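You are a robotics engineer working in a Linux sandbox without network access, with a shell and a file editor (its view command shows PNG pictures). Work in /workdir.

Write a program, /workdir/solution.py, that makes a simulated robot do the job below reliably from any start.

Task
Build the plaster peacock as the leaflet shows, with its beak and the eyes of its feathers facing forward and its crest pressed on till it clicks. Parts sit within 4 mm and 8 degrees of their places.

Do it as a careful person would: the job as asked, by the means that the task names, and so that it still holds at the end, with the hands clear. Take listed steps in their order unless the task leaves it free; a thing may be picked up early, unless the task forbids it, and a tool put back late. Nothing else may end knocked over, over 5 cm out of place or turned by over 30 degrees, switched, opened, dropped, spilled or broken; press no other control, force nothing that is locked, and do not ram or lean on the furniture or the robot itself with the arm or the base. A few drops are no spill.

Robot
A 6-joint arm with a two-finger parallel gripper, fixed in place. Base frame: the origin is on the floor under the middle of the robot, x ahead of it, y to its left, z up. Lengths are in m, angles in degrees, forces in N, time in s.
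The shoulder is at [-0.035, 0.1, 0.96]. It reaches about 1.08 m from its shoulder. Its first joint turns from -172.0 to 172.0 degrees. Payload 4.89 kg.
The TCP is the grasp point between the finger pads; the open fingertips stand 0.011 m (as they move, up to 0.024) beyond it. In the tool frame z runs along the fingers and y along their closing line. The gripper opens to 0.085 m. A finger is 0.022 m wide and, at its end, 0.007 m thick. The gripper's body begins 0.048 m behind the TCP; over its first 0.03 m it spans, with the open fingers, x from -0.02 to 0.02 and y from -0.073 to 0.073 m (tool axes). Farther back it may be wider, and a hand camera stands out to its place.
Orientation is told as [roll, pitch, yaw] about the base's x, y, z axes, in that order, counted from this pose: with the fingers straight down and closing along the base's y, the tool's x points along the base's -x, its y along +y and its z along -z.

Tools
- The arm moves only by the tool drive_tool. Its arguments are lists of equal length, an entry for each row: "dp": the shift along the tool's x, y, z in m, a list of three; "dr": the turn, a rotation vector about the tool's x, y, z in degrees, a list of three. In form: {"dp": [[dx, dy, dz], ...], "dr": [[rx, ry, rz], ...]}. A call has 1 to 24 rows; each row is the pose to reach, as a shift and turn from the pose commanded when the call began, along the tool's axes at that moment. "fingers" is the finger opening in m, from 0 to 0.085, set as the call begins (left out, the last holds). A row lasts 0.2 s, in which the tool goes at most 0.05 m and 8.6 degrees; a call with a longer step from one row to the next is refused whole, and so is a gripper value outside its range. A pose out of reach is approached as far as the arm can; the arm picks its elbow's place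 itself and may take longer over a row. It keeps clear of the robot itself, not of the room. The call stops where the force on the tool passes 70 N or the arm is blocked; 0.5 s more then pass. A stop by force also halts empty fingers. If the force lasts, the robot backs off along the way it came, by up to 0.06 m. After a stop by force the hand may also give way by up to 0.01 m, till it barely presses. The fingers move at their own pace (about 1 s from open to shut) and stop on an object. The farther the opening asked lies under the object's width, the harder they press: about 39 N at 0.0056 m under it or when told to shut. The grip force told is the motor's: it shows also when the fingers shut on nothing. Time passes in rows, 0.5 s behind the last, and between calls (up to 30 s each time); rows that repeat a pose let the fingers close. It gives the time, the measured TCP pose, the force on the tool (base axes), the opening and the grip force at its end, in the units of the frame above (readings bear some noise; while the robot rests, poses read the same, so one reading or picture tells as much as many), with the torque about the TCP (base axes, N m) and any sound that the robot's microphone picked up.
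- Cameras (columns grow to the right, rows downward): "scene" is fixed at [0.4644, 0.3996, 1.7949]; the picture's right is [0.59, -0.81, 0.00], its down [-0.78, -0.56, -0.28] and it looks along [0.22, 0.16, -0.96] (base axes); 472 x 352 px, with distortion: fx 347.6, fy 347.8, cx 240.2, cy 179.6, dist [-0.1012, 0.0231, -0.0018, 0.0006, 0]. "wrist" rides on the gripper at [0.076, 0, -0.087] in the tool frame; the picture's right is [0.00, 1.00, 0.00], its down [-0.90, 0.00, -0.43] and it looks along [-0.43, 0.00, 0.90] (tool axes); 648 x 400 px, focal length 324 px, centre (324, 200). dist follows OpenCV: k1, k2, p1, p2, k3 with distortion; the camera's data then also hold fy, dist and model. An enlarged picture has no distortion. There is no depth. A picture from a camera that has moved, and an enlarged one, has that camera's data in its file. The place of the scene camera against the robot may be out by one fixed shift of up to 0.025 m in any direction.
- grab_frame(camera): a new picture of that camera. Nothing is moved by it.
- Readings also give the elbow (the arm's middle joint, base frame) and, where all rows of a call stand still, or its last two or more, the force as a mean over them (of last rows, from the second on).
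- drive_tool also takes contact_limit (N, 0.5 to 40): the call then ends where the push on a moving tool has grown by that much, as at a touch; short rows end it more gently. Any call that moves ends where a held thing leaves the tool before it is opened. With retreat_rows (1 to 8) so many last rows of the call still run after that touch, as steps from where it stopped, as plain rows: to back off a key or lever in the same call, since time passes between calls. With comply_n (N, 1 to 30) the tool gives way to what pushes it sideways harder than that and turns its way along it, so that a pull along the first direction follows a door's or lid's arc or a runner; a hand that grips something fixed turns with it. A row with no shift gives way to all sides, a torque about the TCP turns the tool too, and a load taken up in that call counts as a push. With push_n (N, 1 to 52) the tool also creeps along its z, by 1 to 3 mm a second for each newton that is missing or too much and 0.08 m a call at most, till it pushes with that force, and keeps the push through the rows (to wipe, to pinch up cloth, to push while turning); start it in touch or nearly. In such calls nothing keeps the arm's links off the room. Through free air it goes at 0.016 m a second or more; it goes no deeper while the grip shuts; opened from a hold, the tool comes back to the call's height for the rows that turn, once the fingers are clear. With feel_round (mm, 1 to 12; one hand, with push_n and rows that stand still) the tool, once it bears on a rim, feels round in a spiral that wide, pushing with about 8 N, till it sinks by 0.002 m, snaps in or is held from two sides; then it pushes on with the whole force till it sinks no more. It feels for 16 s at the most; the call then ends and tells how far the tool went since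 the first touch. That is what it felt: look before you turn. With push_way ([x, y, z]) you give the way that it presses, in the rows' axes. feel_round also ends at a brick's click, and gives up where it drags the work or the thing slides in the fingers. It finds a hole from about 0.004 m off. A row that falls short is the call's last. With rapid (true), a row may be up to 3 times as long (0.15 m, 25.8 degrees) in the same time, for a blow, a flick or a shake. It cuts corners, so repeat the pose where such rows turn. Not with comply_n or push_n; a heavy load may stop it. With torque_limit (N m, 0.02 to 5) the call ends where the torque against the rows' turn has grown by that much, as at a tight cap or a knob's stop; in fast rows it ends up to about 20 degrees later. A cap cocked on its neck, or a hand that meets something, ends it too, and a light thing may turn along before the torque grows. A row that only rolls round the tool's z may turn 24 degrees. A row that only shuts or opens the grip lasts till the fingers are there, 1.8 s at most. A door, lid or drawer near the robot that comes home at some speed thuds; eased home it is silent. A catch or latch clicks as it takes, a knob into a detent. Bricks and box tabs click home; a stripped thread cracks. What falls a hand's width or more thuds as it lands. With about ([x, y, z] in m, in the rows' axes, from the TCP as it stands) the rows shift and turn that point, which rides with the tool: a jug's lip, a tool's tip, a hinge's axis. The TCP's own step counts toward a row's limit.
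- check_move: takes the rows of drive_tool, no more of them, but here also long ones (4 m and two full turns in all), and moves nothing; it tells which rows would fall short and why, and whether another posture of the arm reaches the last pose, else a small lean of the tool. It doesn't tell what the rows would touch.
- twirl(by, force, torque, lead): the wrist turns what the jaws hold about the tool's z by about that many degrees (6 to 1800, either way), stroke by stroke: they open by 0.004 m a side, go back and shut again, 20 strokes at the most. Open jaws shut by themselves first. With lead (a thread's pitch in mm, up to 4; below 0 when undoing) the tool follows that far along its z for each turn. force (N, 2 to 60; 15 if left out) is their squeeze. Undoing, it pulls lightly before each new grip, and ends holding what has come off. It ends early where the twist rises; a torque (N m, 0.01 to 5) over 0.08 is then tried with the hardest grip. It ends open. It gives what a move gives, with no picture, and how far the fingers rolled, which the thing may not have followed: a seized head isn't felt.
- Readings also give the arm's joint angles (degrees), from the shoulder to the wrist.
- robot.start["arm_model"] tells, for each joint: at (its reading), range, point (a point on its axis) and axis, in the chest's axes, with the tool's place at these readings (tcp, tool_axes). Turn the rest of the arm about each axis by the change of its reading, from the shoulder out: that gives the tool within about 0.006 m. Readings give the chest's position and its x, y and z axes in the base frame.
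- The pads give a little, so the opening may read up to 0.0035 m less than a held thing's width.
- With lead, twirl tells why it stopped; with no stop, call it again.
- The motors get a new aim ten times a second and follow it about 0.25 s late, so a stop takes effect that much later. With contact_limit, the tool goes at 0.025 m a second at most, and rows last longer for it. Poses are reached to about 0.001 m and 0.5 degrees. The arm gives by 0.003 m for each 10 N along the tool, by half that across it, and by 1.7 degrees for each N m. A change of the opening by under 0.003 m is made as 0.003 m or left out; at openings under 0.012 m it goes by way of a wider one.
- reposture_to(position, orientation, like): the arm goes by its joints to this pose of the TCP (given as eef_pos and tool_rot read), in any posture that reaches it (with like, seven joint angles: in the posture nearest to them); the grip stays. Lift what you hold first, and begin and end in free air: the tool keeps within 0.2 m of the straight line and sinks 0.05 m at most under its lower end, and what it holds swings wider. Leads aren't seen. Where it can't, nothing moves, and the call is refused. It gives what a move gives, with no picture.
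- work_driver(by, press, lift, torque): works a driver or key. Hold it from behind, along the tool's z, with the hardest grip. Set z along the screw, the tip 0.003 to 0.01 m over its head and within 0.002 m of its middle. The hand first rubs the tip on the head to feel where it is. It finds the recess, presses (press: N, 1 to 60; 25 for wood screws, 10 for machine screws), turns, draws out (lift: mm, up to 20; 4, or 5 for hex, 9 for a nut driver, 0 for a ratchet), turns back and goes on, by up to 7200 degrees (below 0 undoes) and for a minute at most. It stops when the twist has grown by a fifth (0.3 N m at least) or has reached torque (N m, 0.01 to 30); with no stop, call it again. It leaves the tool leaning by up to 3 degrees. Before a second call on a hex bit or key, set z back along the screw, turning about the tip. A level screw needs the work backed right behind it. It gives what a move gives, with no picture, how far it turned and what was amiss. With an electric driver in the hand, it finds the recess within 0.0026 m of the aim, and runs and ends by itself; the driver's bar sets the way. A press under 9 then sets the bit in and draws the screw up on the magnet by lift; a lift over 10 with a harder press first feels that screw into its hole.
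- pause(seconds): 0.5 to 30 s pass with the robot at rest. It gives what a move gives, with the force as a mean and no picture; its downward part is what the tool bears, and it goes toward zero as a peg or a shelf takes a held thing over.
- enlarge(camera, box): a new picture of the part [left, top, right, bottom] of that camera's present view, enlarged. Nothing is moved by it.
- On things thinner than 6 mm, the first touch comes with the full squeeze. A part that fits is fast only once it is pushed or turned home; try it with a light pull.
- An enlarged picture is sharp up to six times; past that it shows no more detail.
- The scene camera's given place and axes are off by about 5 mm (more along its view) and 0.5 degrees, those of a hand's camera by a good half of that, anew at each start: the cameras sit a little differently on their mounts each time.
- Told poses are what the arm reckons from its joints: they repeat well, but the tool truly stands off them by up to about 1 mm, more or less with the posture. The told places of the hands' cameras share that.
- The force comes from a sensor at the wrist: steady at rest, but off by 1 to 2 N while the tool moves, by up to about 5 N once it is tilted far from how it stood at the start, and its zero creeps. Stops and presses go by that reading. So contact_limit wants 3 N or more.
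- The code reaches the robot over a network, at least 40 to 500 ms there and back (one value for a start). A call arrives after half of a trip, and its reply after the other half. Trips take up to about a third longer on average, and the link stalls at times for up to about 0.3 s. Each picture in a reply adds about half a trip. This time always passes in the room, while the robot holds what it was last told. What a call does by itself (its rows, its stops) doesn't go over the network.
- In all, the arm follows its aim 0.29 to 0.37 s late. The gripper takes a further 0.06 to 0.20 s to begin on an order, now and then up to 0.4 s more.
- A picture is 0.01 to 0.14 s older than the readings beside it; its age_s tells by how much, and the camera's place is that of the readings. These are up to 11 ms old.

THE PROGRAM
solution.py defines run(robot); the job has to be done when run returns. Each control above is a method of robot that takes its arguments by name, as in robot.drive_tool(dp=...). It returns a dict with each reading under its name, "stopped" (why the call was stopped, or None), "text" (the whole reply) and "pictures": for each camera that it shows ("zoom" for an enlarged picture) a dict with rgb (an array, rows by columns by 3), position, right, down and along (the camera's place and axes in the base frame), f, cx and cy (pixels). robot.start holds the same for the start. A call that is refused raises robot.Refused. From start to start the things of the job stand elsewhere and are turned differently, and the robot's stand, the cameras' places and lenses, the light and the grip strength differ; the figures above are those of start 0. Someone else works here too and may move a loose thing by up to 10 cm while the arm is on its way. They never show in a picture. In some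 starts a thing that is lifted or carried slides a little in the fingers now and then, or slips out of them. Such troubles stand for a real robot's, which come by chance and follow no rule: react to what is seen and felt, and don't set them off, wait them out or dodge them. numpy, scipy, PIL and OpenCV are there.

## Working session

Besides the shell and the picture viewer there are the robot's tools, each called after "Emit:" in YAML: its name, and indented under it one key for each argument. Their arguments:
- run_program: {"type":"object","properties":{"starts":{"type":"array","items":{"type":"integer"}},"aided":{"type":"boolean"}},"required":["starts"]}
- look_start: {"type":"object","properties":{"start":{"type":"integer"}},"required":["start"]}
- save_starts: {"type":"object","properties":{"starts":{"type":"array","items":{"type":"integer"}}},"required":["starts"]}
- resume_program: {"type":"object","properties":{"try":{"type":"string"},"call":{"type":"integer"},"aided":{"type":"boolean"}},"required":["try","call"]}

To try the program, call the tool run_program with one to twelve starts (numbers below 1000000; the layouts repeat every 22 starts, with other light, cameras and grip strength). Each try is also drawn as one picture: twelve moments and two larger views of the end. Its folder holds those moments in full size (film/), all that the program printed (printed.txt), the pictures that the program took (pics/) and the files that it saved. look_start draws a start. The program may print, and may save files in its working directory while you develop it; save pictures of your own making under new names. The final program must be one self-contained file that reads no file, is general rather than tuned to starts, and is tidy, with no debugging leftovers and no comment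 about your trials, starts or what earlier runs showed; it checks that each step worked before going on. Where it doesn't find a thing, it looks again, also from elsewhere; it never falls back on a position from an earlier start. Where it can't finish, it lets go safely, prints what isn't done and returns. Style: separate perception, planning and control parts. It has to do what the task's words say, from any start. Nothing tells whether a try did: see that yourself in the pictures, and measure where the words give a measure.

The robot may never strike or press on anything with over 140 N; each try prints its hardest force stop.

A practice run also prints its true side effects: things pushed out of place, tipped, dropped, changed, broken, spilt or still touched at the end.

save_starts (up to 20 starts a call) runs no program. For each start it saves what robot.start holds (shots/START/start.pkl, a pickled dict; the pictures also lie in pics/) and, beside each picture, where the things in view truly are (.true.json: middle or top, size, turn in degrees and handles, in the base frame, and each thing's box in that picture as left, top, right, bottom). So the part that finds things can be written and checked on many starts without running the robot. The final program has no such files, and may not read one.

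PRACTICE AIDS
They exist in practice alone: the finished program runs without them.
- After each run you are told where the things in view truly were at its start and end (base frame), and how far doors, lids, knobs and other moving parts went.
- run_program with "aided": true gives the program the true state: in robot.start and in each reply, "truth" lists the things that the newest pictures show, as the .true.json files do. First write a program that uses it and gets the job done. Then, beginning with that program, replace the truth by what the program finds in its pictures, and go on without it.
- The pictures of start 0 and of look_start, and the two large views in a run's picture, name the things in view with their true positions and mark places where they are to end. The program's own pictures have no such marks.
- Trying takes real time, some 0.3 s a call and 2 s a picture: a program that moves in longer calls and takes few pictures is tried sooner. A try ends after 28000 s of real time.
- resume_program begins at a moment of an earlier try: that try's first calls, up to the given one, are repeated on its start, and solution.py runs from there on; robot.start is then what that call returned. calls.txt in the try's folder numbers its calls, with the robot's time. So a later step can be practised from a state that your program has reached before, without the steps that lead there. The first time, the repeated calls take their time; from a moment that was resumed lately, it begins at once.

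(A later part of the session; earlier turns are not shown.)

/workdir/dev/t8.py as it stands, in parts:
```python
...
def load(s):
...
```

```bash
cd /workdir && ls runs/021_start3 && wc runs/021_start3/debug.txt && cut -c1-400 runs/021_start3/debug.txt | head -150
```

```text
calls.txt
debug.txt
film
film.png
log.pkl
pics
printed.txt
solution.py
states.pkl
truth.pkl
world.pkl
  142  3991 25429 runs/021_start3/debug.txt
 538 c256 TAKE crest 1 [540.3 425.1 750.2]
 559 c262     #[1] on_table crest 0.77/142 [ 0.4  2.1  0.  -0.   0.1  0. ]  TRUE [-0.7 -0.3 -1.2] tilt 0/0.1
 568 c266   close_on crest cost 0.10 tool [ 0.2  0.  31.  -0.  -0.  90. ] w 18.9/17.6 sq 16
 573 c268     #[2] fit_held crest 0.88/150 [ 0.8  0.   1.1  0.6 -2.  -0. ]  TRUE [-0.1  0.  -0.9] tilt 2/1.7
 573 c268 PUT crest 1
 591 c274     #[4] fit_held crest 0.82/146 [ 0.   0.4 -1.5  7.  -0.4 -0.2]  TRUE [-0.   0.6  0.3] tilt 1/6.2
 591 c274     #[3] fit_seated neck 0.96/47 [-0.5 -0.2  0.6 -0.4  0.3 -0. ]  TRUE [-0.1  0.7 -1.1] tilt 0/0.2
 598 c277     #[6] fit_held crest 0.72/141 [-0.  -0.8 -1.  -0.3 -0.1  0. ]  TRUE [0.1 1.8 1.3] tilt 7/0.1
 598 c277     #[5] fit_seated neck 0.94/52 [-0.5  0.1  2.4  1.1 -0.1  0. ]  TRUE [ 0.1  1.4 -2.8] tilt 0/1.4
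 602 c278     nose 4 False off [ 0.  -0.5 14.5 -0.3  0.1 -0.4] F [ 0.5 -0.4 -0. ] sq 16
 604 c279     #[7] fit_held crest 0.71/154 [-0.1 -0.6  1.2 -8.1  0.7  0.4]  TRUE [0.1 0.7 0.2] tilt 9/9.8
 604 c279     #[7] fit_seated neck 0.94/47 [-0.7 -0.3  1.5  0.2  0.1  0.1]  TRUE [ 0.2  1.2 -1.9] tilt 0/0.6
 608 c280     nose 4 False off [ 0.1  0.3 10.4  0.2 -0.2 -0. ] F [ 0.6 -0.1  0.5] sq 16
 612 c281     nose 5 True off [ 0.5  0.   5.3  0.1 -0.2 -0. ] F [0.4 0.1 0.8] sq 16
 615 c282     #[8] fit_held crest 0.73/154 [ 0.2  1.5 -0.   1.9 -0.5 -0.1]  TRUE [-0.3 -0.4 -1.6] tilt 1/1.8
 615 c282     #[8] fit_seated neck 0.88/26 [ 0.  -0.   2.9  0.3 -0.6 -0.1]  TRUE [-0.   1.  -3.4] tilt 0/1.0
 618 c283     nose 8 False off [ 0.4  1.4  9.7  2.3 -1.4  0.1] F [ 0.4 -0.3  0.3] sq 16
 620 c284     nose 4 False off [-0.1  0.2 10.6 -0.1  0.2  0.1] F [ 0.2 -0.1 -0.1] sq 16
 625 c285     nose 5 True off [ 0.4 -0.4  0.  -0.1  0.1  0.1] F [ 0.1 -0.4  1.1] sq 16
 629 c286     nose 7 False off [-0.3 -0.8 -0.3 -0.2  0.1  0.1] F [ 0.6 -0.2  6.4] sq 16
 635 c289     #[9] fit_seated crest 0.62/143 [ 0.  -0.1  0.3  2.5 -0.3  0. ]  TRUE [-0.3 -0.9 -2.1] tilt 0/1.7
 637 c290 clock: 530.7|eef_pos: [0.4395, 0.5859, 0.9536]|tool_rot: [-2.8, -2.1, 30.9]|force: [0.2, 0.8, 0.1]|mean force: [0.14, 0.97, -0.06]|ft_torque: [-0.14, 0.02, -0.01]|gripper_width: 0.0425|finger_force: 0.1|joint angles: [47.2, 30.3, 0.0, 79.7, 111.2, 93.3, 16.3]|elbow: [0.201, 0.1621, 1.327]|joints allow a turn about the tool's z of: [150.0, -190.0]|chest position: [0.0001, 0.0, 0.9601]|che
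 640 c291 clock: 535.4|eef_pos: [0.4449, 0.5866, 0.9701]|tool_rot: [1.6, -0.5, 136.1]|force: [-0.2, 0.0, 0.1]|ft_torque: [-0.03, -0.06, 0.0]|gripper_width: 0.0425|finger_force: 0.1|joint angles: [45.6, 31.0, 0.0, 75.2, 104.6, 89.5, -90.5]|elbow: [0.208, 0.161, 1.3239]|joints allow a turn about the tool's z of: [260.0, -80.0]|chest position: [0.0001, 0.0, 0.9601]|chest axes: [[1.0, 0.0, 0.0], [0.0,
 641 c292     #[10] fit_seated crest 0.61/90 [ 0.7 -1.7 -1.9 -2.  -2.5  0. ]  TRUE [-0.6  0.   0.1] tilt 0/3.4
 643 c293 clock: 537.4|eef_pos: [0.4449, 0.5866, 0.97]|tool_rot: [1.6, -0.5, 136.0]|force: [-0.2, 0.0, 0.0]|mean force: [-0.11, 0.17, 0.0]|ft_torque: [-0.02, -0.06, 0.0]|gripper_width: 0.0|finger_force: 21.3|joint angles: [45.6, 31.0, 0.0, 75.2, 104.6, 89.5, -90.5]|elbow: [0.208, 0.161, 1.3239]|joints allow a turn about the tool's z of: [260.0, -80.0]|chest position: [0.0001, 0.0, 0.9601]|chest ax
 645 c294 clock: 538.9|eef_pos: [0.443, 0.5837, 0.9253]|tool_rot: [-2.9, -1.2, 136.1]|force: [0.5, 0.3, 0.5]|ft_torque: [-0.04, 0.06, 0.04]|gripper_width: 0.0|finger_force: 21.2|joint angles: [45.2, 30.6, 0.0, 84.2, 117.6, 88.8, -90.8]|elbow: [0.2069, 0.1579, 1.326]|joints allow a turn about the tool's z of: [260.0, -80.0]|chest position: [0.0001, 0.0, 0.9601]|chest axes: [[1.0, 0.0, 0.0], [0.0, 1
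 650 c295 clock: 542.7|eef_pos: [0.4433, 0.5842, 0.9139]|tool_rot: [-3.4, -0.7, 136.1]|force: [0.3, 0.1, 1.1]|ft_torque: [-0.05, 0.03, 0.04]|gripper_width: 0.0|finger_force: 22.0|joint angles: [45.4, 31.1, 0.0, 85.3, 119.9, 89.2, -90.7]|elbow: [0.2092, 0.161, 1.324]|joints allow a turn about the tool's z of: [260.0, -80.0]|chest position: [0.0001, 0.0, 0.9601]|chest axes: [[1.0, 0.0, 0.0], [0.0, 1
 650 c295     nose press 4 touched; short by [-0.3 -1.  -8.7  0.2  0.5 -0.1] F [0.3 0.1 1.1]
 655 c296 clock: 544.8|eef_pos: [0.4432, 0.5837, 0.9138]|tool_rot: [-3.4, -1.2, 136.1]|force: [0.6, 0.1, 2.4]|ft_torque: [-0.04, 0.04, 0.02]|gripper_width: 0.0|finger_force: 21.8|joint angles: [45.2, 31.0, 0.0, 85.5, 119.9, 88.8, -90.8]|elbow: [0.209, 0.1599, 1.3239]|joints allow a turn about the tool's z of: [260.0, -80.0]|chest position: [0.0001, 0.0, 0.9601]|chest axes: [[1.0, 0.0, 0.0], [0.0, 
 655 c296     nose press 10 touched; short by [ -0.2  -0.7 -11.6   0.2  -0.   -0.1] F [0.6 0.1 2.4]
 661 c297 clock: 547.8|eef_pos: [0.4435, 0.584, 0.9126]|tool_rot: [-3.1, -1.1, 135.6]|force: [0.1, 0.1, 2.3]|ft_torque: [-0.07, 0.01, 0.03]|gripper_width: 0.0|finger_force: 21.3|joint angles: [45.2, 31.3, 0.0, 85.1, 119.5, 88.9, -90.3]|elbow: [0.21, 0.1621, 1.3229]|joints allow a turn about the tool's z of: [260.0, -80.0]|chest position: [0.0001, 0.0, 0.9601]|chest axes: [[1.0, 0.0, 0.0], [0.0, 1.
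 661 c297       SAYS ['heard: snap']
 661 c297     nose press 16 touched; short by [ -0.2  -1.2 -13.4  -0.1   0.1   0.4] F [0.1 0.1 2.3]
 668 c298 clock: 551.1|eef_pos: [0.4435, 0.5839, 0.9126]|tool_rot: [-3.3, -1.0, 136.1]|force: [0.3, 0.3, 3.3]|ft_torque: [-0.11, 0.01, 0.0]|gripper_width: 0.0|finger_force: 21.7|joint angles: [45.2, 31.2, 0.0, 85.3, 119.8, 88.9, -90.8]|elbow: [0.2099, 0.161, 1.3229]|joints allow a turn about the tool's z of: [260.0, -80.0]|chest position: [0.0001, -0.0001, 0.9601]|chest axes: [[1.0, 0.0, 0.0], [0.
 668 c298     nose press 22 touched; short by [ -0.3  -1.3 -16.4   0.1   0.2  -0.1] F [0.3 0.3 3.3]
 677 c299 clock: 555.4|eef_pos: [0.4438, 0.5847, 0.9125]|tool_rot: [-3.6, -1.0, 136.1]|force: [0.0, -0.4, 4.5]|ft_torque: [-0.09, 0.0, -0.01]|gripper_width: 0.0|finger_force: 20.9|joint angles: [45.3, 31.2, 0.0, 85.4, 120.2, 88.9, -90.8]|elbow: [0.21, 0.1621, 1.323]|joints allow a turn about the tool's z of: [260.0, -80.0]|chest position: [-0.0, -0.0001, 0.9601]|chest axes: [[1.0, 0.0, 0.0001], [0
 677 c299     nose press 29 touched; short by [ -0.7  -2.2 -19.7   0.4   0.2  -0.1] F [ 0.  -0.4  4.5]
 689 c300 clock: 560.3|eef_pos: [0.4445, 0.5846, 0.9125]|tool_rot: [-3.1, -1.4, 136.1]|force: [0.1, -0.3, 3.9]|ft_torque: [-0.08, 0.0, 0.01]|gripper_width: 0.0|finger_force: 21.2|joint angles: [45.1, 31.4, 0.0, 85.0, 119.5, 88.6, -90.9]|elbow: [0.2109, 0.1619, 1.3231]|joints allow a turn about the tool's z of: [260.0, -80.0]|chest position: [-0.0, -0.0001, 0.9601]|chest axes: [[1.0, 0.0, 0.0001], 
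 689 c300     nose press 36 touched; short by [ -0.3  -2.8 -23.2  -0.1  -0.2  -0.1] F [ 0.1 -0.3  3.9]
 692 c301 clock: 562.7|eef_pos: [0.4418, 0.5828, 0.9621]|tool_rot: [-3.1, -1.4, 136.1]|force: [0.4, 0.1, -0.2]|ft_torque: [0.01, 0.03, 0.01]|gripper_width: 0.0|finger_force: 21.8|joint angles: [45.2, 28.4, 0.0, 81.9, 113.4, 88.6, -90.8]|elbow: [0.1971, 0.148, 1.3339]|joints allow a turn about the tool's z of: [260.0, -80.0]|chest position: [0.0001, 0.0, 0.9601]|chest axes: [[1.0, 0.0, 0.0], [0.0, 
 692 c301 TROUBLE the crest did not click
 692 c301 STOCK
 706 c307     #[11, 12] on_table plinth 0.82/241 [-0.8  0.2  0.  -0.1  0.1 -1.1]  TRUE [ 0.6  0.1 -0.8] tilt 0/0.1
 715 c311     #[13, 14] on_table plinth 0.86/270 [-0.1 -0.  -0.2 -0.1  0.1 -0.1]  TRUE [ 0.6  0.1 -0.6] tilt 0/0.1
 715 c311     #[13, 14] fit_seated pink feather 0.98/397 [-0.4 -0.4  0.8 -0.   2.9 -0.1]  TRUE [-0.8  0.5 -0.7] tilt 23/22.9
 715 c311     #[13, 14] fit_seated pink feather 0.95/187 [ 0.6  0.6  0.6  0.1 -2.9 -0.7]  TRUE [ 0.8  0.1 -0.6] tilt 23/23.0
 716 c311     #[13, 14] fit_seated pink feather 0.96/400 [ 0.2 -0.1  0.8  0.2 -2.8  1. ]  TRUE [-0.2 -0.3 -0.4] tilt 23/22.7
 716 c311     #[13, 14] fit_seated pink feather 0.94/189 [-0.3  0.3  0.6 -0.   2.9  1.8]  TRUE [ 0.2  1.  -0.2] tilt 23/22.8
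 716 c311     #[13, 14] fit_seated yellow feather 0.99/375 [ 0.6 -0.2  0.9  0.1 -3.   1. ]  TRUE [-0.3  0.3 -0.6] tilt 43/42.9
 717 c311     #[13, 14] fit_seated yellow feather 0.98/169 [-0.6  0.3  0.7  0.1  3.   1.6]  TRUE [ 0.3  0.4 -0.4] tilt 43/43.0
 717 c311     #[13, 14] fit_seated yellow feather 0.98/377 [ 0.1  0.1  0.8 -0.2  2.6 -0.2]  TRUE [-1.   0.7 -1.2] tilt 43/42.7
 717 c311     #[13, 14] fit_seated yellow feather 0.95/169 [-0.2 -0.3  0.6  0.3 -2.7 -1.5]  TRUE [ 1.1  0.4 -1. ] tilt 43/42.8
 718 c311     #[13, 14] fit_seated green feather 1.00/355 [ 0.  -0.1  0.8 -0.1  2.8 -0.5]  TRUE [-0.2  0.4 -0.9] tilt 63/62.9
 718 c311     #[13, 14] fit_seated green feather 0.99/160 [ 0.1  0.2  0.7  0.2 -2.9 -1. ]  TRUE [ 0.3  0.4 -0.8] tilt 63/63.0
 718 c311     #[13, 14] fit_seated green feather 1.00/353 [ 0.  -0.4  1.   0.4 -2.6  0.9]  TRUE [-0.4  0.9 -0.8] tilt 63/62.5
 718 c311     #[13, 14] fit_seated green feather 0.99/158 [-0.1  0.5  0.9 -0.4  2.7  0.8]  TRUE [ 0.5 -0.2 -0.8] tilt 63/62.6
 719 c311     #[13, 14] fit_seated body 0.92/121 [ 0.9  0.7 -0.8  1.3 -1.   0.4]  TRUE [ 0.1  0.6 -0.3] tilt 0/1.6
 719 c311     #[13, 14] fit_seated body 0.71/132 [-0.4 -0.9 -1.3 -0.9  0.   0.6]  TRUE [-0.3 -0.2  0.3] tilt 0/0.8
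 719 c311     #[13, 14] fit_seated purple feather 0.98/401 [-0.1 -0.5  0.6 -0.4  0.1 -0. ]  TRUE [-0.3  0.2 -1.1] tilt 0/0.5
 719 c311     #[13, 14] fit_seated purple feather 0.94/191 [ 0.   0.7  0.5  0.5 -0.  -0.2]  TRUE [ 0.3  0.4 -1. ] tilt 0/0.6
 720 c311     #[13, 14] fit_seated neck 0.94/113 [-1.   0.6  0.3 -1.1  1.8  0.2]  TRUE [ 0.4  0.3 -0.5] tilt 0/0.9
 720 c311     #[13, 14] fit_seated neck 0.33/132 [ 1.6  3.8  4.8  3.2 -1.7  1.1]  TRUE [-4.7  3.7 -4.5] tilt 0/3.7
 720 c311     #[13, 14] fit_seated neck 0.43/98 [ 0.3  2.7  1.2  2.2 -1.4  1.6]  TRUE [-0.   9.3 -1.4] tilt 0/1.1
 721 c311     #[13, 14] fit_seated neck 0.35/118 [ 0.6  2.7 -0.6  0.9 -1.4 -2.3]  TRUE [4.8 5.1 0.4] tilt 0/1.9
 721 c311     #[13, 14] fit_seated crest 0.89/82 [ 0.4  0.   1.  -0.2  0.7 -0. ]  TRUE [ 0.6 -0.6 -0.9] tilt 0/0.2
 736 c317     #[15, 16, 17] on_table block 0.98/299 [-0.3  0.3  0.1 -0.   0.  -0. ] 
 736 c317     #[15, 16, 17] on_table block 1.00/312 [-0.1 -2.4 -0.1 -0.   0.   0.1] 
 737 c317   missing [] blocks 2 corr [-2.4 -3.6 -4.9 -0.3  0.2  0.2]
 739 c318 clock: 600.1|eef_pos: [0.4999, 0.2621, 1.2099]|tool_rot: [0.3, -17.8, 50.2]|force: [1.1, 0.3, 0.0]|mean force: [1.09, 0.18, -0.07]|ft_torque: [-0.04, 0.13, 0.04]|gripper_width: 0.0429|finger_force: 0.0|joint angles: [9.8, -8.8, 0.0, 93.4, 98.2, 78.3, -39.0]|elbow: [-0.0048, -0.0041, 1.38]|joints allow a turn about the tool's z of: [210.0, -130.0]|chest position: [0.0001, 0.0, 0.9601]|che
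 743 c319 clock: 604.4|eef_pos: [0.4444, 0.5852, 0.9685]|tool_rot: [-0.2, -0.1, 120.5]|force: [0.2, 0.0, 0.0]|ft_torque: [0.0, 0.0, 0.02]|gripper_width: 0.0429|finger_force: 0.0|joint angles: [45.7, 30.0, 0.0, 77.4, 107.7, 90.0, -74.8]|elbow: [0.204, 0.1571, 1.3281]|joints allow a turn about the tool's z of: [250.0, -100.0]|chest position: [0.0001, 0.0, 0.9601]|chest axes: [[1.0, 0.0, 0.0], [0.0, 
 745 c320     #[18] fit_seated crest 0.45/139 [-0.1  0.1  1.6  0.9 -0.2  0. ]  TRUE [ 1.2 -0.4 -1.5] tilt 0/1.5
 745 c320 TROUBLE the crest is not where it was
 745 c320 STOCK
 754 c325     #[19, 20] on_table plinth 0.78/251 [ 0.1  0.2 -0.  -0.1  0.   0.1]  TRUE [ 0.6 -0.  -0.7] tilt 0/0.1
 763 c329     #[21, 22] on_table plinth 0.82/284 [ 0.2 -0.2 -0.3 -0.1 -0.  -0.3]  TRUE [ 0.4  0.1 -0.4] tilt 0/0.1
 763 c329     #[21, 22] fit_seated pink feather 0.97/393 [-0.5 -0.3  0.5 -0.2  3.  -0.1]  TRUE [-1.2  0.3 -0.4] tilt 23/23.0
 764 c329     #[21, 22] fit_seated pink feather 0.95/186 [ 0.5  0.3  0.3  0.2 -3.  -0.8]  TRUE [ 1.2  0.4 -0.2] tilt 23/23.0
 764 c329     #[21, 22] fit_seated pink feather 0.96/400 [ 0.1 -0.1  0.7  0.1 -2.8  1.2]  TRUE [-0.2 -0.5  0. ] tilt 23/22.8
 764 c329     #[21, 22] fit_seated pink feather 0.89/189 [-0.1  0.2  0.6  0.1  2.9  2.1]  TRUE [0.1 1.3 0.1] tilt 23/22.9
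 765 c329     #[21, 22] fit_seated yellow feather 0.98/377 [ 0.4 -0.2  0.9 -0.  -3.   1. ]  TRUE [-0.2  0.1 -0.3] tilt 43/43.0
 765 c329     #[21, 22] fit_seated yellow feather 0.96/171 [-0.4  0.2  0.9  0.   2.9  1.7]  TRUE [ 0.2  0.6 -0.3] tilt 43/42.9
 765 c329     #[21, 22] fit_seated yellow feather 0.97/376 [ 0.1  0.3  0.5 -0.4  2.9 -0.7]  TRUE [-1.5  0.4 -1. ] tilt 43/42.8
 766 c329     #[21, 22] fit_seated yellow feather 0.92/167 [-0.4 -0.9  0.3  0.4 -2.8 -1.8]  TRUE [ 1.7  0.8 -0.8] tilt 43/42.8
 766 c329     #[21, 22] fit_seated green feather 1.00/357 [-0.2 -0.3  0.7 -0.6  3.3 -0.6]  TRUE [-0.7  0.3 -1. ] tilt 63/63.3
 766 c329     #[21, 22] fit_seated green feather 1.00/160 [-0.1  0.   0.6  0.5 -3.2 -0.8]  TRUE [ 0.9  0.7 -1. ] tilt 63/63.2
 767 c329     #[21, 22] fit_seated green feather 0.99/359 [-0.1 -0.5  1.2  0.2 -2.8  1.1]  TRUE [ 0.   0.5 -0.7] tilt 63/62.8
 767 c329     #[21, 22] fit_seated green feather 0.98/163 [-0.2  0.8  1.2 -0.   2.9  1.2]  TRUE [ 0.1  0.1 -0.7] tilt 63/62.9
 767 c329     #[21, 22] fit_seated body 0.92/119 [ 0.8  1.  -1.3  1.2 -0.7  0.7]  TRUE [-0.1  0.3  0.4] tilt 0/1.4
 768 c329     #[21, 22] fit_seated body 0.72/131 [-0.7 -1.1 -1.6 -1.   0.6  1. ]  TRUE [-0.  -0.1  0.6] tilt 0/1.1
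 768 c329     #[21, 22] fit_seated purple feather 1.00/401 [-0.  -0.1  0.4 -0.3  0.1  0.1]  TRUE [-0.5 -0.1 -0.8] tilt 0/0.3
 768 c329     #[21, 22] fit_seated purple feather 0.97/191 [-0.1  0.   0.4  0.2 -0.   0. ]  TRUE [ 0.5  0.8 -0.8] tilt 0/0.3
 769 c329     #[21, 22] fit_seated neck 0.92/113 [-0.7  0.8  0.7 -0.6  1.2  0.9]  TRUE [ 0.1  0.1 -0.2] tilt 0/0.7
 769 c329     #[21, 22] fit_seated neck 0.34/125 [ 1.   3.9  4.7  2.9 -1.4  0.9]  TRUE [-4.9  3.9 -3.8] tilt 0/3.3
 769 c329     #[21, 22] fit_seated neck 0.46/99 [ 0.1  3.   1.1  2.  -0.7  0.6]  TRUE [ 0.   9.3 -0.6] tilt 0/0.8
 769 c329     #[21, 22] fit_seated neck 0.36/122 [-0.3  3.   1.   1.4 -0.3  0. ]  TRUE [ 5.2  4.6 -0.4] tilt 0/2.3
 770 c329     #[21, 22] fit_seated crest 0.87/82 [ 0.1 -0.1  1.1  0.2  1.3 -0. ]  TRUE [ 0.6 -0.5 -0.7] tilt 0/0.8
 786 c335     #[23, 24, 25] on_table block 0.98/298 [ 0.2  0.   0.2 -0.   0.1 -0.2] 
 787 c335     #[23, 24, 25] on_table block 1.00/312 [ 0.2 -0.1 -0.1 -0.   0.   0. ] 
 787 c335   missing [] blocks 2 corr [-2.4 -3.6 -4.9 -0.3  0.2  0.2]
 788 c335 TAKE green feather 1 [550.6 569.  820.8]
 798 c339     #[27] fit_seated green feather 0.95/55 [-0.8  0.2 -3.9 -0.2  1.5 -0. ]  TRUE [1.6 0.1 3.5] tilt 63/61.5
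 802 c342     #[29] fit_seated green feather 0.98/55 [-0.7  0.  -6.6 -0.2  0.9  0. ]  TRUE [2.1 0.3 6.3] tilt 63/60.9
 809 c346   close_on green feather cost 0.13 tool [ -2.1  -0.3 105.8  -0.  -10.   -0. ] w 8.1/8.7 sq 20
 817 c348     #[30] fit_held green feather 0.82/61 [-11.3  -0.8   4.2  -0.1   8.    0.4]  TRUE [5.5 0.5 2.3] tilt 63/68.9
 817 c348 PUT green feather 1
 824 c351     #[32] fit_held green feather 0.87/63 [ 1.  -0.5  3.6 -0.3 -0.   0. ]  TRUE [ 4.4  0.9 -0.6] tilt 54/60.1
 824 c351     #[31] on_table plinth 0.94/98 [-0.2  0.4  0.1 -0.1 -0.   0.2]  TRUE [ 0.7 -0.3 -0.8] tilt 0/0.1
 828 c352     nose 4 False off [ 0.3  0.1 31.5  0.1  0.2  0.1] F [ 1.1 -1.6  2.4] sq 20
 830 c353     #[33] fit_held green feather 0.81/63 [-1.1  0.8  0.5  0.4  0.7 -0.4]  TRUE [ 4.6  0.1 -1.2] tilt 54/60.9
 830 c353     #[33] on_table plinth 0.89/36 [ 0.4 -0.2  0.   0.1 -0.   0.1]  TRUE [ 0.3 -0.  -0.8] tilt 0/0.1
 833 c354     nose 4 False off [ 0.1 -0.  27.4  0.1 -0.  -0.1] F [ 1.1 -1.5  2.4] sq 20
 837 c355     nose 5 True off [ 0.2  0.2 23.1  0.1 -0.1 -0.1] F [ 2.  -1.1  3.1] sq 19
 839 c356     #[34] fit_held green feather 0.83/70 [11.4  0.1  1.4  0.  -6.2 -0. ]  TRUE [-0.6  0.5 -2.8] tilt 53/53.6
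 839 c356     #[34] on_table plinth 1.00/30 [ 0.1 -0.1  0.  -0.1 -0.  -0.1]  TRUE [ 0.2 -0.1 -0.8] tilt 0/0.1
 843 c357     nose 8 False off [10.8 -0.2 29.   0.1 -6.2  0. ] F [ 1.2 -1.4  2.3] sq 20
 844 c358     nose 4 False off [ 0.7  1.3 27.4  0.  -0.3 -0.1] F [ 1.4 -1.9  2.6] sq 20
 857 c360     nose 5 True off [ 0.1 -0.4  2.3 -0.1  0.   0.1] F [ 2.  -1.6  3.8] sq 19
 862 c361     nose 7 True off [ 0.1  0.1  2.4 -0.2 -0.2  0.1] F [ 1.3 -1.6  3.7] sq 20
 869 c364     #[35] fit_seated green feather 1.00/54 [-0.5  0.4 -0.9 -0.1  2.6 -0.1]  TRUE [0.5 0.9 0.3] tilt 63/62.6
 871 c365 clock: 685.9|eef_pos: [0.6007, 0.5211, 0.8855]|tool_rot: [0.2, -47.9, 134.6]|force: [0.5, -3.0, 0.1]|mean force: [0.55, -3.18, 0.06]|ft_torque: [0.26, 0.05, -0.23]|gripper_width: 0.0433|finger_force: 0.1|joint angles: [20.6, 47.5, 0.0, 66.2, 89.2, 47.4, -123.8]|elbow: [0.351, 0.1169, 1.247]|joints allow a turn about the tool's z of: [300.0, -50.0]|chest position: [0.0001, 0.0, 0.9601]|ch
 872 c366 clock: 687.5|eef_pos: [0.6007, 0.5212, 0.8855]|tool_rot: [0.2, -47.9, 135.1]|force: [0.6, -3.0, -0.3]|ft_torque: [0.28, 0.06, -0.24]|gripper_width: 0.0433|finger_force: 0.0|joint angles: [20.6, 47.8, 0.0, 65.7, 88.6, 47.6, -124.4]|elbow: [0.352, 0.1168, 1.2461]|joints allow a turn about the tool's z of: [300.0, -50.0]|chest position: [0.0001, 0.0, 0.9601]|chest axes: [[1.0, 0.0, 0.0], [0
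 874 c367 clock: 689.4|eef_pos: [0.6007, 0.5211, 0.9659]|tool_rot: [0.2, -47.9, 135.1]|force: [1.2, -3.3, -0.1]|ft_torque: [0.31, 0.12, -0.22]|gripper_width: 0.0433|finger_force: 0.0|joint angles: [20.6, 43.8, 0.0, 60.4, 79.4, 47.6, -124.4]|elbow: [0.3331, 0.1099, 1.267]|joints allow a turn about the tool's z of: [300.0, -50.0]|chest position: [0.0001, 0.0, 0.9601]|chest axes: [[1.0, 0.0, 0.0], [0
 877 c368 clock: 692.5|eef_pos: [0.4431, 0.5849, 1.0088]|tool_rot: [-0.4, 0.7, 121.7]|force: [0.4, 0.5, 0.2]|ft_torque: [-0.07, 0.04, 0.02]|gripper_width: 0.0433|finger_force: 0.0|joint angles: [46.0, 28.5, 0.0, 73.7, 102.4, 90.7, -75.7]|elbow: [0.196, 0.151, 1.3332]|joints allow a turn about the tool's z of: [250.0, -100.0]|chest position: [0.0001, 0.0, 0.9601]|chest axes: [[1.0, 0.0001, 0.0], [-
 878 c369 clock: 694.3|eef_pos: [0.4432, 0.5865, 0.9679]|tool_rot: [0.1, 0.8, 121.7]|force: [0.2, 0.6, 0.6]|ft_torque: [-0.08, 0.0, 0.02]|gripper_width: 0.0433|finger_force: 0.2|joint angles: [46.1, 30.4, 0.0, 76.7, 106.8, 90.8, -75.6]|elbow: [0.204, 0.1601, 1.326]|joints allow a turn about the tool's z of: [250.0, -100.0]|chest position: [0.0001, 0.0, 0.9601]|chest axes: [[1.0, 0.0, 0.0], [0.0, 1
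 879 c370     #[36] fit_seated crest 0.46/139 [ 0.2 -0.4  1.5 -1.5 -0.4  0. ]  TRUE [ 1.1 -0.1 -1.5] tilt 0/2.2
 881 c371 clock: 696.2|eef_pos: [0.4432, 0.5865, 0.968]|tool_rot: [0.1, 0.8, 121.7]|force: [0.4, 0.5, 0.8]|mean force: [0.29, 0.41, 0.59]|ft_torque: [-0.07, 0.03, 0.03]|gripper_width: 0.0|finger_force: 21.8|joint angles: [46.1, 30.4, 0.0, 76.7, 106.8, 90.8, -75.6]|elbow: [0.204, 0.1601, 1.326]|joints allow a turn about the tool's z of: [250.0, -100.0]|chest position: [0.0001, 0.0, 0.9601]|chest ax
 882 c372 clock: 697.8|eef_pos: [0.4444, 0.5838, 0.9258]|tool_rot: [-2.2, -0.8, 121.4]|force: [0.5, 0.6, 0.5]|ft_torque: [-0.1, 0.03, 0.02]|gripper_width: 0.0|finger_force: 21.7|joint angles: [45.5, 30.9, 0.0, 83.3, 116.6, 89.7, -75.9]|elbow: [0.2078, 0.161, 1.3251]|joints allow a turn about the tool's z of: [250.0, -100.0]|chest position: [0.0001, 0.0, 0.9601]|chest axes: [[1.0, 0.0, 0.0], [0.0, 
 887 c373 clock: 702.1|eef_pos: [0.4434, 0.5837, 0.9126]|tool_rot: [-2.1, -0.8, 121.3]|force: [0.3, 0.0, 1.1]|ft_torque: [-0.04, 0.02, 0.01]|gripper_width: 0.0|finger_force: 22.0|joint angles: [45.5, 31.6, 0.0, 84.3, 118.2, 89.7, -75.8]|elbow: [0.211, 0.1641, 1.3221]|joints allow a turn about the tool's z of: [250.0, -100.0]|chest position: [0.0001, 0.0, 0.9601]|chest axes: [[1.0, 0.0, 0.0], [0.0,
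 887 c373     nose press 4 touched; short by [-0.1  0.3 -6.8  0.2  0.2  0.2] F [0.3 0.  1.1]
 891 c374 clock: 704.1|eef_pos: [0.4437, 0.5834, 0.9125]|tool_rot: [-1.5, -1.1, 121.4]|force: [0.4, 0.2, 1.8]|ft_torque: [-0.06, 0.02, 0.01]|gripper_width: 0.0|finger_force: 22.0|joint angles: [45.4, 31.8, 0.0, 83.8, 117.4, 89.3, -76.0]|elbow: [0.2129, 0.164, 1.3208]|joints allow a turn about the tool's z of: [250.0, -90.0]|chest position: [0.0001, 0.0, 0.9601]|chest axes: [[1.0, 0.0, 0.0], [0.0, 
 891 c374     nose press 10 touched; short by [ 0.3  0.1 -9.7 -0.4 -0.1  0.1] F [0.4 0.2 1.8]
 898 c375 clock: 706.8|eef_pos: [0.4439, 0.5839, 0.9128]|tool_rot: [-2.2, -1.0, 121.7]|force: [0.1, 0.1, 2.1]|ft_torque: [-0.08, 0.03, 0.02]|gripper_width: 0.0|finger_force: 21.7|joint angles: [45.5, 31.7, 0.0, 84.2, 118.3, 89.6, -76.2]|elbow: [0.212, 0.1641, 1.322]|joints allow a turn about the tool's z of: [250.0, -90.0]|chest position: [0.0001, 0.0, 0.9601]|chest axes: [[1.0, 0.0, 0.0], [0.0, 1
 898 c375     nose press 16 touched; short by [ -0.   -0.4 -13.    0.3  -0.   -0.2] F [0.1 0.1 2.1]
 906 c376 clock: 710.4|eef_pos: [0.4435, 0.5841, 0.9126]|tool_rot: [-2.2, -1.0, 121.7]|force: [0.2, 0.0, 3.6]|ft_torque: [-0.12, 0.03, 0.0]|gripper_width: 0.0|finger_force: 22.0|joint angles: [45.5, 31.7, 0.0, 84.3, 118.3, 89.6, -76.1]|elbow: [0.211, 0.1639, 1.3219]|joints allow a turn about the tool's z of: [250.0, -100.0]|chest position: [0.0001, -0.0001, 0.9601]|chest axes: [[1.0, 0.0, 0.0], [0
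 906 c376     nose press 22 touched; short by [ -0.4  -0.3 -15.8   0.3  -0.   -0.2] F [0.2 0.  3.6]
 915 c377 clock: 714.6|eef_pos: [0.4436, 0.5843, 0.9126]|tool_rot: [-1.9, -0.9, 121.6]|force: [0.4, -0.3, 3.7]|ft_torque: [-0.11, 0.04, 0.02]|gripper_width: 0.0|finger_force: 22.0|joint angles: [45.5, 31.8, 0.0, 83.9, 117.7, 89.6, -76.1]|elbow: [0.2121, 0.165, 1.3211]|joints allow a turn about the tool's z of: [250.0, -100.0]|chest position: [-0.0, -0.0001, 0.9601]|chest axes: [[1.0, 0.0, 0.0001],
 915 c377     nose press 29 touched; short by [ -0.6  -0.6 -19.3  -0.    0.1  -0.1] F [ 0.4 -0.3  3.7]
 928 c378 clock: 719.4|eef_pos: [0.4436, 0.5839, 0.9125]|tool_rot: [-1.9, -0.9, 121.6]|force: [0.4, 0.0, 4.2]|ft_torque: [-0.1, 0.05, 0.0]|gripper_width: 0.0|finger_force: 21.7|joint angles: [45.5, 31.8, 0.0, 84.0, 117.8, 89.6, -76.0]|elbow: [0.2121, 0.165, 1.3211]|joints allow a turn about the tool's z of: [250.0, -100.0]|chest position: [-0.0, -0.0001, 0.9601]|chest axes: [[1.0, 0.0, 0.0001], [0
 928 c378     nose press 36 touched; short by [ -0.2  -0.4 -22.7  -0.    0.1  -0.1] F [0.4 0.  4.2]
 931 c379 clock: 722.0|eef_pos: [0.4423, 0.5826, 0.9621]|tool_rot: [-1.8, -0.9, 121.1]|force: [0.2, 0.6, 0.2]|ft_torque: [-0.08, 0.01, 0.04]|gripper_width: 0.0|finger_force: 21.5|joint angles: [45.5, 29.0, 0.0, 80.6, 111.6, 89.6, -75.5]|elbow: [0.1988, 0.1519, 1.332]|joints allow a turn about the tool's z of: [250.0, -100.0]|chest position: [0.0001, 0.0, 0.9601]|chest axes: [[1.0, 0.0, 0.0], [0.0,
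 931 c379 TROUBLE the crest did not click
 936 c381 END
```

```bash
cd /workdir && wc -l src/* dev/debug.py && cat src/h_hands.py
```

```text
   173 src/a_geometry.py
   234 src/b_kit.py
   230 src/c1_fit.py
    83 src/c2_world.py
   244 src/c3_find.py
   204 src/d1_motion.py
   394 src/d2_grips.py
    67 src/e_control.py
    47 src/f_rig.py
   165 src/g_scout.py
   182 src/h_hands.py
   128 src/i_job.py
    99 dev/debug.py
  2250 total


# ============================================================================
# The job: handling things
# ============================================================================

SQUEEZE = 3.3 * MM
NUDGES = [(0, 0), (0, 0), (1.3, 0), (-1.3, 0), (0, 1.3), (0, -1.3), (2.6, 0), (-2.6, 0), (0, 2.6), (0, -2.6)]


class Hands:
    """Takes things up, plugs them in, sets them down and slides the plinth."""

    def __init__(self, rig, scout):
        self.rig, self.arm, self.world, self.scout = rig, rig.arm, rig.world, scout
        self.failed_grips = []

    def hover_over(self, thing, grip):
        """Stands off from a thing and looks; tells whether all is still as planned."""
        before = thing.pose
        self.rig.go(thing.pose @ grip.tool @ shift(z=-STAND_OFF), grip.opening)
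        picture = self.rig.look()
        if self.scout.glance(picture):
            return False
        if thing.seat and thing.seat.host.kind is BLOCK:
            self.scout.confirm(thing.seat.host, picture)
        self.scout.confirm(thing, picture if thing.kind is PLINTH else self.rig.look(thing.window()))
        return (np.linalg.norm(thing.middle - moved(before, thing.kind.centre)) < 4 * MM
                and gap(before, thing.pose)[1] < 5)

    def close_on(self, thing, grip):
        """Closes the fingers on a thing, gently enough for plaster."""
        arm, tool = self.arm, thing.pose @ grip.tool
        arm.line(tool @ shift(z=-0.85 * STAND_OFF))
        reached = not self.rig.nose(tool, 5 * MM, 5)
        if reached:
            arm.line(tool)
            arm.fingers(grip.width - SQUEEZE)
            if arm.squeeze < 2 * HOLDING:
                arm.fingers(max(grip.width - SQUEEZE - 3 * MM, 0))
        if not reached or arm.squeeze < 2 * HOLDING or not -7 * MM < arm.width - grip.width < 2 * MM:
            self.failed_grips.append(grip)
            self.let_go(grip)
            raise Trouble(f"the fingers got no proper hold of the {thing}")

    def let_go(self, grip):
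        self.arm.fingers(grip.opening)
        self.rig.held = None
        self.arm.line(self.arm.pose @ shift(z=-STAND_OFF), 8 * MM)

    def take(self, thing, seats, keep_free):
        """Picks a thing up in a grip that leads to one of the seats, or to a rest if none are given."""
        for _ in range(4):
            pick = Transfer(self.world, thing, seats, keep_free).pick(self.failed_grips)
            if not pick:
                raise NoWay(f"there is no way to take the {thing}")
            thing.pose = pick.pose
            if self.hover_over(thing, pick.grip):
                break
        else:
            raise Trouble(f"the place of the {thing} is unclear")
        self.close_on(thing, pick.grip)
        rig, way_out = self.rig, Stop(thing.pose, thing.seat).way_out
        rig.held, rig.grip, thing.seat, self.arm.clicked = thing, pick.grip, None, False
        lifted = rigid(position=way_out) @ self.arm.pose
        if rig.nose(lifted, 5 * MM, 8) and rig.nose(lifted, 3 * MM, 12):
            self.failed_grips.append(pick.grip)
            self.let_go(pick.grip)
            raise Trouble(f"the {thing} does not come free")
        self.scout.gauge(rig.look(thing.window()))

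    def put(self, seats, keep_free):
        """Brings the held thing to one of the seats, or to a rest where it can be gripped anew."""
        rig, thing = self.rig, self.rig.held
        for _ in range(4):
            grip = rig.grip
            stop = Transfer(self.world, thing, seats, keep_free).drop(grip)
            if not stop:
                raise NoWay(f"there is no way to put the {thing} down")
            spin = stop.seat and inverse(stop.seat.pose) @ stop.pose
            rig.go(rigid(position=stop.way_out) @ stop.pose @ grip.tool)
            picture = rig.look()
            changed = self.scout.glance(picture)
            self.scout.gauge(rig.look(thing.window()))
            if stop.seat:
                self.scout.confirm(stop.seat.host, picture)
            far, angle = gap(grip.tool, rig.grip.tool)
            if not changed and far < 5 * MM and angle < 5:
                break
        if stop.seat:
            self.plug(stop.seat, spin)
        else:
            self.set_down(stop.pose)

    def set_down(self, pose):
        rig, thing = self.rig, self.rig.held
        touched = rig.nose(shift(z=5 * MM) @ pose @ rig.grip.tool, 4 * MM, 3)
        if not touched and not rig.nose(shift(z=-8 * MM) @ pose @ rig.grip.tool, MM, 3):
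            rig.nose(shift(z=HOVER) @ pose @ rig.grip.tool, 5 * MM, 8)
            raise Trouble(f"the {thing} did not meet the table")
        thing.pose = pose
        self.let_go(rig.grip)

    def lay_down(self):
        """Lowers the held thing onto a free part of the table, however it hangs, and lets go."""
        rig, thing = self.rig, self.rig.held
        for (x, y, _), yaw in itertools.product(free_spots(self.world, thing, []), (0, 45, -45, 90, -90, 180)):
            pose = thing.kind.laid(standing(x, y, 0, yaw) @ rigid(position=-thing.middle) @ thing.pose, self.world.level)
            if any(True for _ in rig.views([shift(z=HOVER) @ pose @ rig.grip.tool])):
                return self.set_down(pose)
        raise NoWay(f"there is no room to lay the {thing} down")

    def plug(self, seat, spin):
        """Steers the held thing into a seat by eye and by touch, pushes it home and lets go."""
        rig, thing = self.rig, self.rig.held

        def tool_for(height, nudge=(0, 0)):
            return seat.pose @ spin @ shift(nudge[0] * MM, nudge[1] * MM, height) @ rig.grip.tool

        def height():
            return (inverse(seat.pose) @ thing.pose)[2, 3]

        def aim(firm=False):
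            mouth = moved(seat.pose, box_corners((-0.02, -0.02, seat.depth), (0.02, 0.02, seat.depth)))
            picture = rig.look(np.r_[thing.window(4 * MM), mouth])
            self.scout.gauge(picture, firm)
            self.scout.confirm(seat.host, picture)

        try:
            for attempt, nudge in enumerate(NUDGES):
                if attempt == 0:
                    rig.nose(tool_for(seat.depth + AIM), 4 * MM, 4)
                    aim()
                rig.nose(tool_for(seat.depth + 3 * MM, nudge), 2 * MM, 4)
                rig.nose(tool_for(-6 * MM, nudge), 1.2 * MM, 5)
                if height() < 0.62 * seat.depth:
                    break
                if attempt == 0:
                    thing.pose = rigid(position=seat.pose[:3, 2] * (seat.depth - height())) @ thing.pose
                    aim(firm=True)
                rig.nose(rigid(position=seat.pose[:3, 2] * 4 * MM) @ self.arm.pose, 2 * MM, 8)
            else:
                raise Trouble(f"the {thing} does not find its seat")
            rig.nose(rigid(position=-seat.pose[:3, 2] * (max(height(), 0) + 3 * MM)) @ self.arm.pose, 0.8 * MM, 7)
        except Trouble:
            if rig.held:
                rig.nose(rigid(position=seat.pose[:3, 2] * (seat.depth + HOVER - height())) @ self.arm.pose, 4 * MM, 12)
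            raise
        thing.seat = seat
        self.let_go(rig.grip)
        self.scout.confirm(thing, rig.look(thing.window()))

    def press(self, crest):
        """Presses the crest down with the shut fingertips, ever harder, till it clicks."""
        rig, arm = self.rig, self.arm
        grip = plan_press(self.world, crest)
        rig.go(crest.pose @ grip.tool @ shift(z=-STAND_OFF), WIDEST / 2)
        self.scout.confirm(crest, rig.look(crest.window()))
        arm.fingers(0.0)
        tool, down = crest.pose @ grip.tool, -crest.home()[:3, 2]
        try:
            arm.line(rigid(position=-down * 12 * MM) @ tool)
            for force in (4, 10, 16, 22, 29, 36):
                if not rig.nose(rigid(position=down * (6 + force / 2) * MM) @ tool, MM, force) or arm.clicked:
                    break
        finally:
            arm.line(rigid(position=-down * 2 * HOVER) @ tool, 8 * MM)
        if not arm.clicked:
            raise Trouble("the crest did not click")

    def slide_plinth(self, grip, poses):
        """Slides the plinth over the table through the poses."""
        plinth = self.world.one_of(PLINTH)
        if not self.hover_over(plinth, grip):
            return
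        self.close_on(plinth, grip)
        held_up = self.arm.follow([shift(z=MM) @ pose @ grip.tool for pose in poses + poses[-1:]], contact_limit=16)
        self.world.put(plinth, self.arm.pose @ inverse(grip.tool))
        self.let_go(grip)
        self.scout.locate_plinth()
        if held_up:
            raise Trouble("the plinth did not slide freely")
```

```bash
cd /workdir && grep -rho "heard[^|'\"]*" runs/*/*.txt | sort | uniq -c; grep -rl "heard" runs/*/*.txt; python - <<'E'
import pickle
t=pickle.load(open('runs/021_start3/truth.pkl','rb'))
print(type(t)); 
try:
    print(t[-1] if isinstance(t,list) else t)
except Exception as e: print(e)
E
```

```text
      3 heard: snap
runs/020_start6/debug.txt
runs/021_start3/debug.txt
<class 'list'>
[{'name': 'peacock plinth', 'centre': [0.459, 0.602, 0.788], 'size': [0.211, 0.156, 0.096], 'yaw': -45.0, 'tilt': 0, 'foot_top_z': [0.74, 0.836]}, {'name': 'peacock body', 'centre': [0.452, 0.593, 0.784], 'size': [0.05, 0.074, 0.043], 'yaw': -45.0, 'tilt': 0, 'foot_top_z': [0.762, 0.805]}, {'name': 'peacock neck', 'centre': [0.44, 0.581, 0.832], 'size': [0.021, 0.033, 0.089], 'yaw': -44.0, 'tilt': 0, 'foot_top_z': [0.787, 0.876]}, {'name': 'green tail feather', 'centre': [0.551, 0.571, 0.821], 'size': [0.041, 0.008, 0.12], 'yaw': -45.0, 'tilt': 63, 'foot_top_z': [0.775, 0.867]}, {'name': 'yellow tail feather', 'centre': [0.443, 0.677, 0.848], 'size': [0.041, 0.008, 0.12], 'yaw': -45.0, 'tilt': 43, 'foot_top_z': [0.79, 0.906]}, {'name': 'pink tail feather', 'centre': [0.514, 0.606, 0.866], 'size': [0.041, 0.008, 0.12], 'yaw': -45.0, 'tilt': 23, 'foot_top_z': [0.802, 0.929]}, {'name': 'purple tail feather', 'centre': [0.489, 0.631, 0.872], 'size': [0.041, 0.008, 0.12], 'yaw': -45.0, 'tilt': 0, 'foot_top_z': [0.812, 0.932]},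 {'name': 'pink tail feather', 'centre': [0.463, 0.656, 0.866], 'size': [0.041, 0.008, 0.12], 'yaw': -45.0, 'tilt': 23, 'foot_top_z': [0.802, 0.929]}, {'name': 'yellow tail feather', 'centre': [0.536, 0.586, 0.848], 'size': [0.041, 0.008, 0.12], 'yaw': -45.0, 'tilt': 43, 'foot_top_z': [0.79, 0.906]}, {'name': 'green tail feather', 'centre': [0.427, 0.692, 0.821], 'size': [0.041, 0.008, 0.12], 'yaw': -45.0, 'tilt': 63, 'foot_top_z': [0.775, 0.867]}, {'name': 'peacock crest', 'centre': [0.444, 0.586, 0.879], 'size': [0.019, 0.019, 0.019], 'yaw': 6.0, 'tilt': 0, 'foot_top_z': [0.869, 0.888]}, {'name': 'leaflet', 'centre': [0.656, 0.845, 0.873], 'size': [0.42, 0.193, 0.265], 'yaw': -50.0, 'tilt': 0, 'foot_top_z': [0.74, 1.005]}, {'name': 'drying block', 'centre': [0.325, 0.853, 0.755], 'size': [0.24, 0.07, 0.03], 'yaw': -20.0, 'tilt': 0, 'foot_top_z': [0.74, 0.77]}, {'name': 'drying block', 'centre': [0.727, 0.492, 0.755], 'size': [0.24, 0.07, 0.03], 'yaw': -37.0, 'tilt': 0, 'foot_top_z': [0.74, 0.77]}]
```

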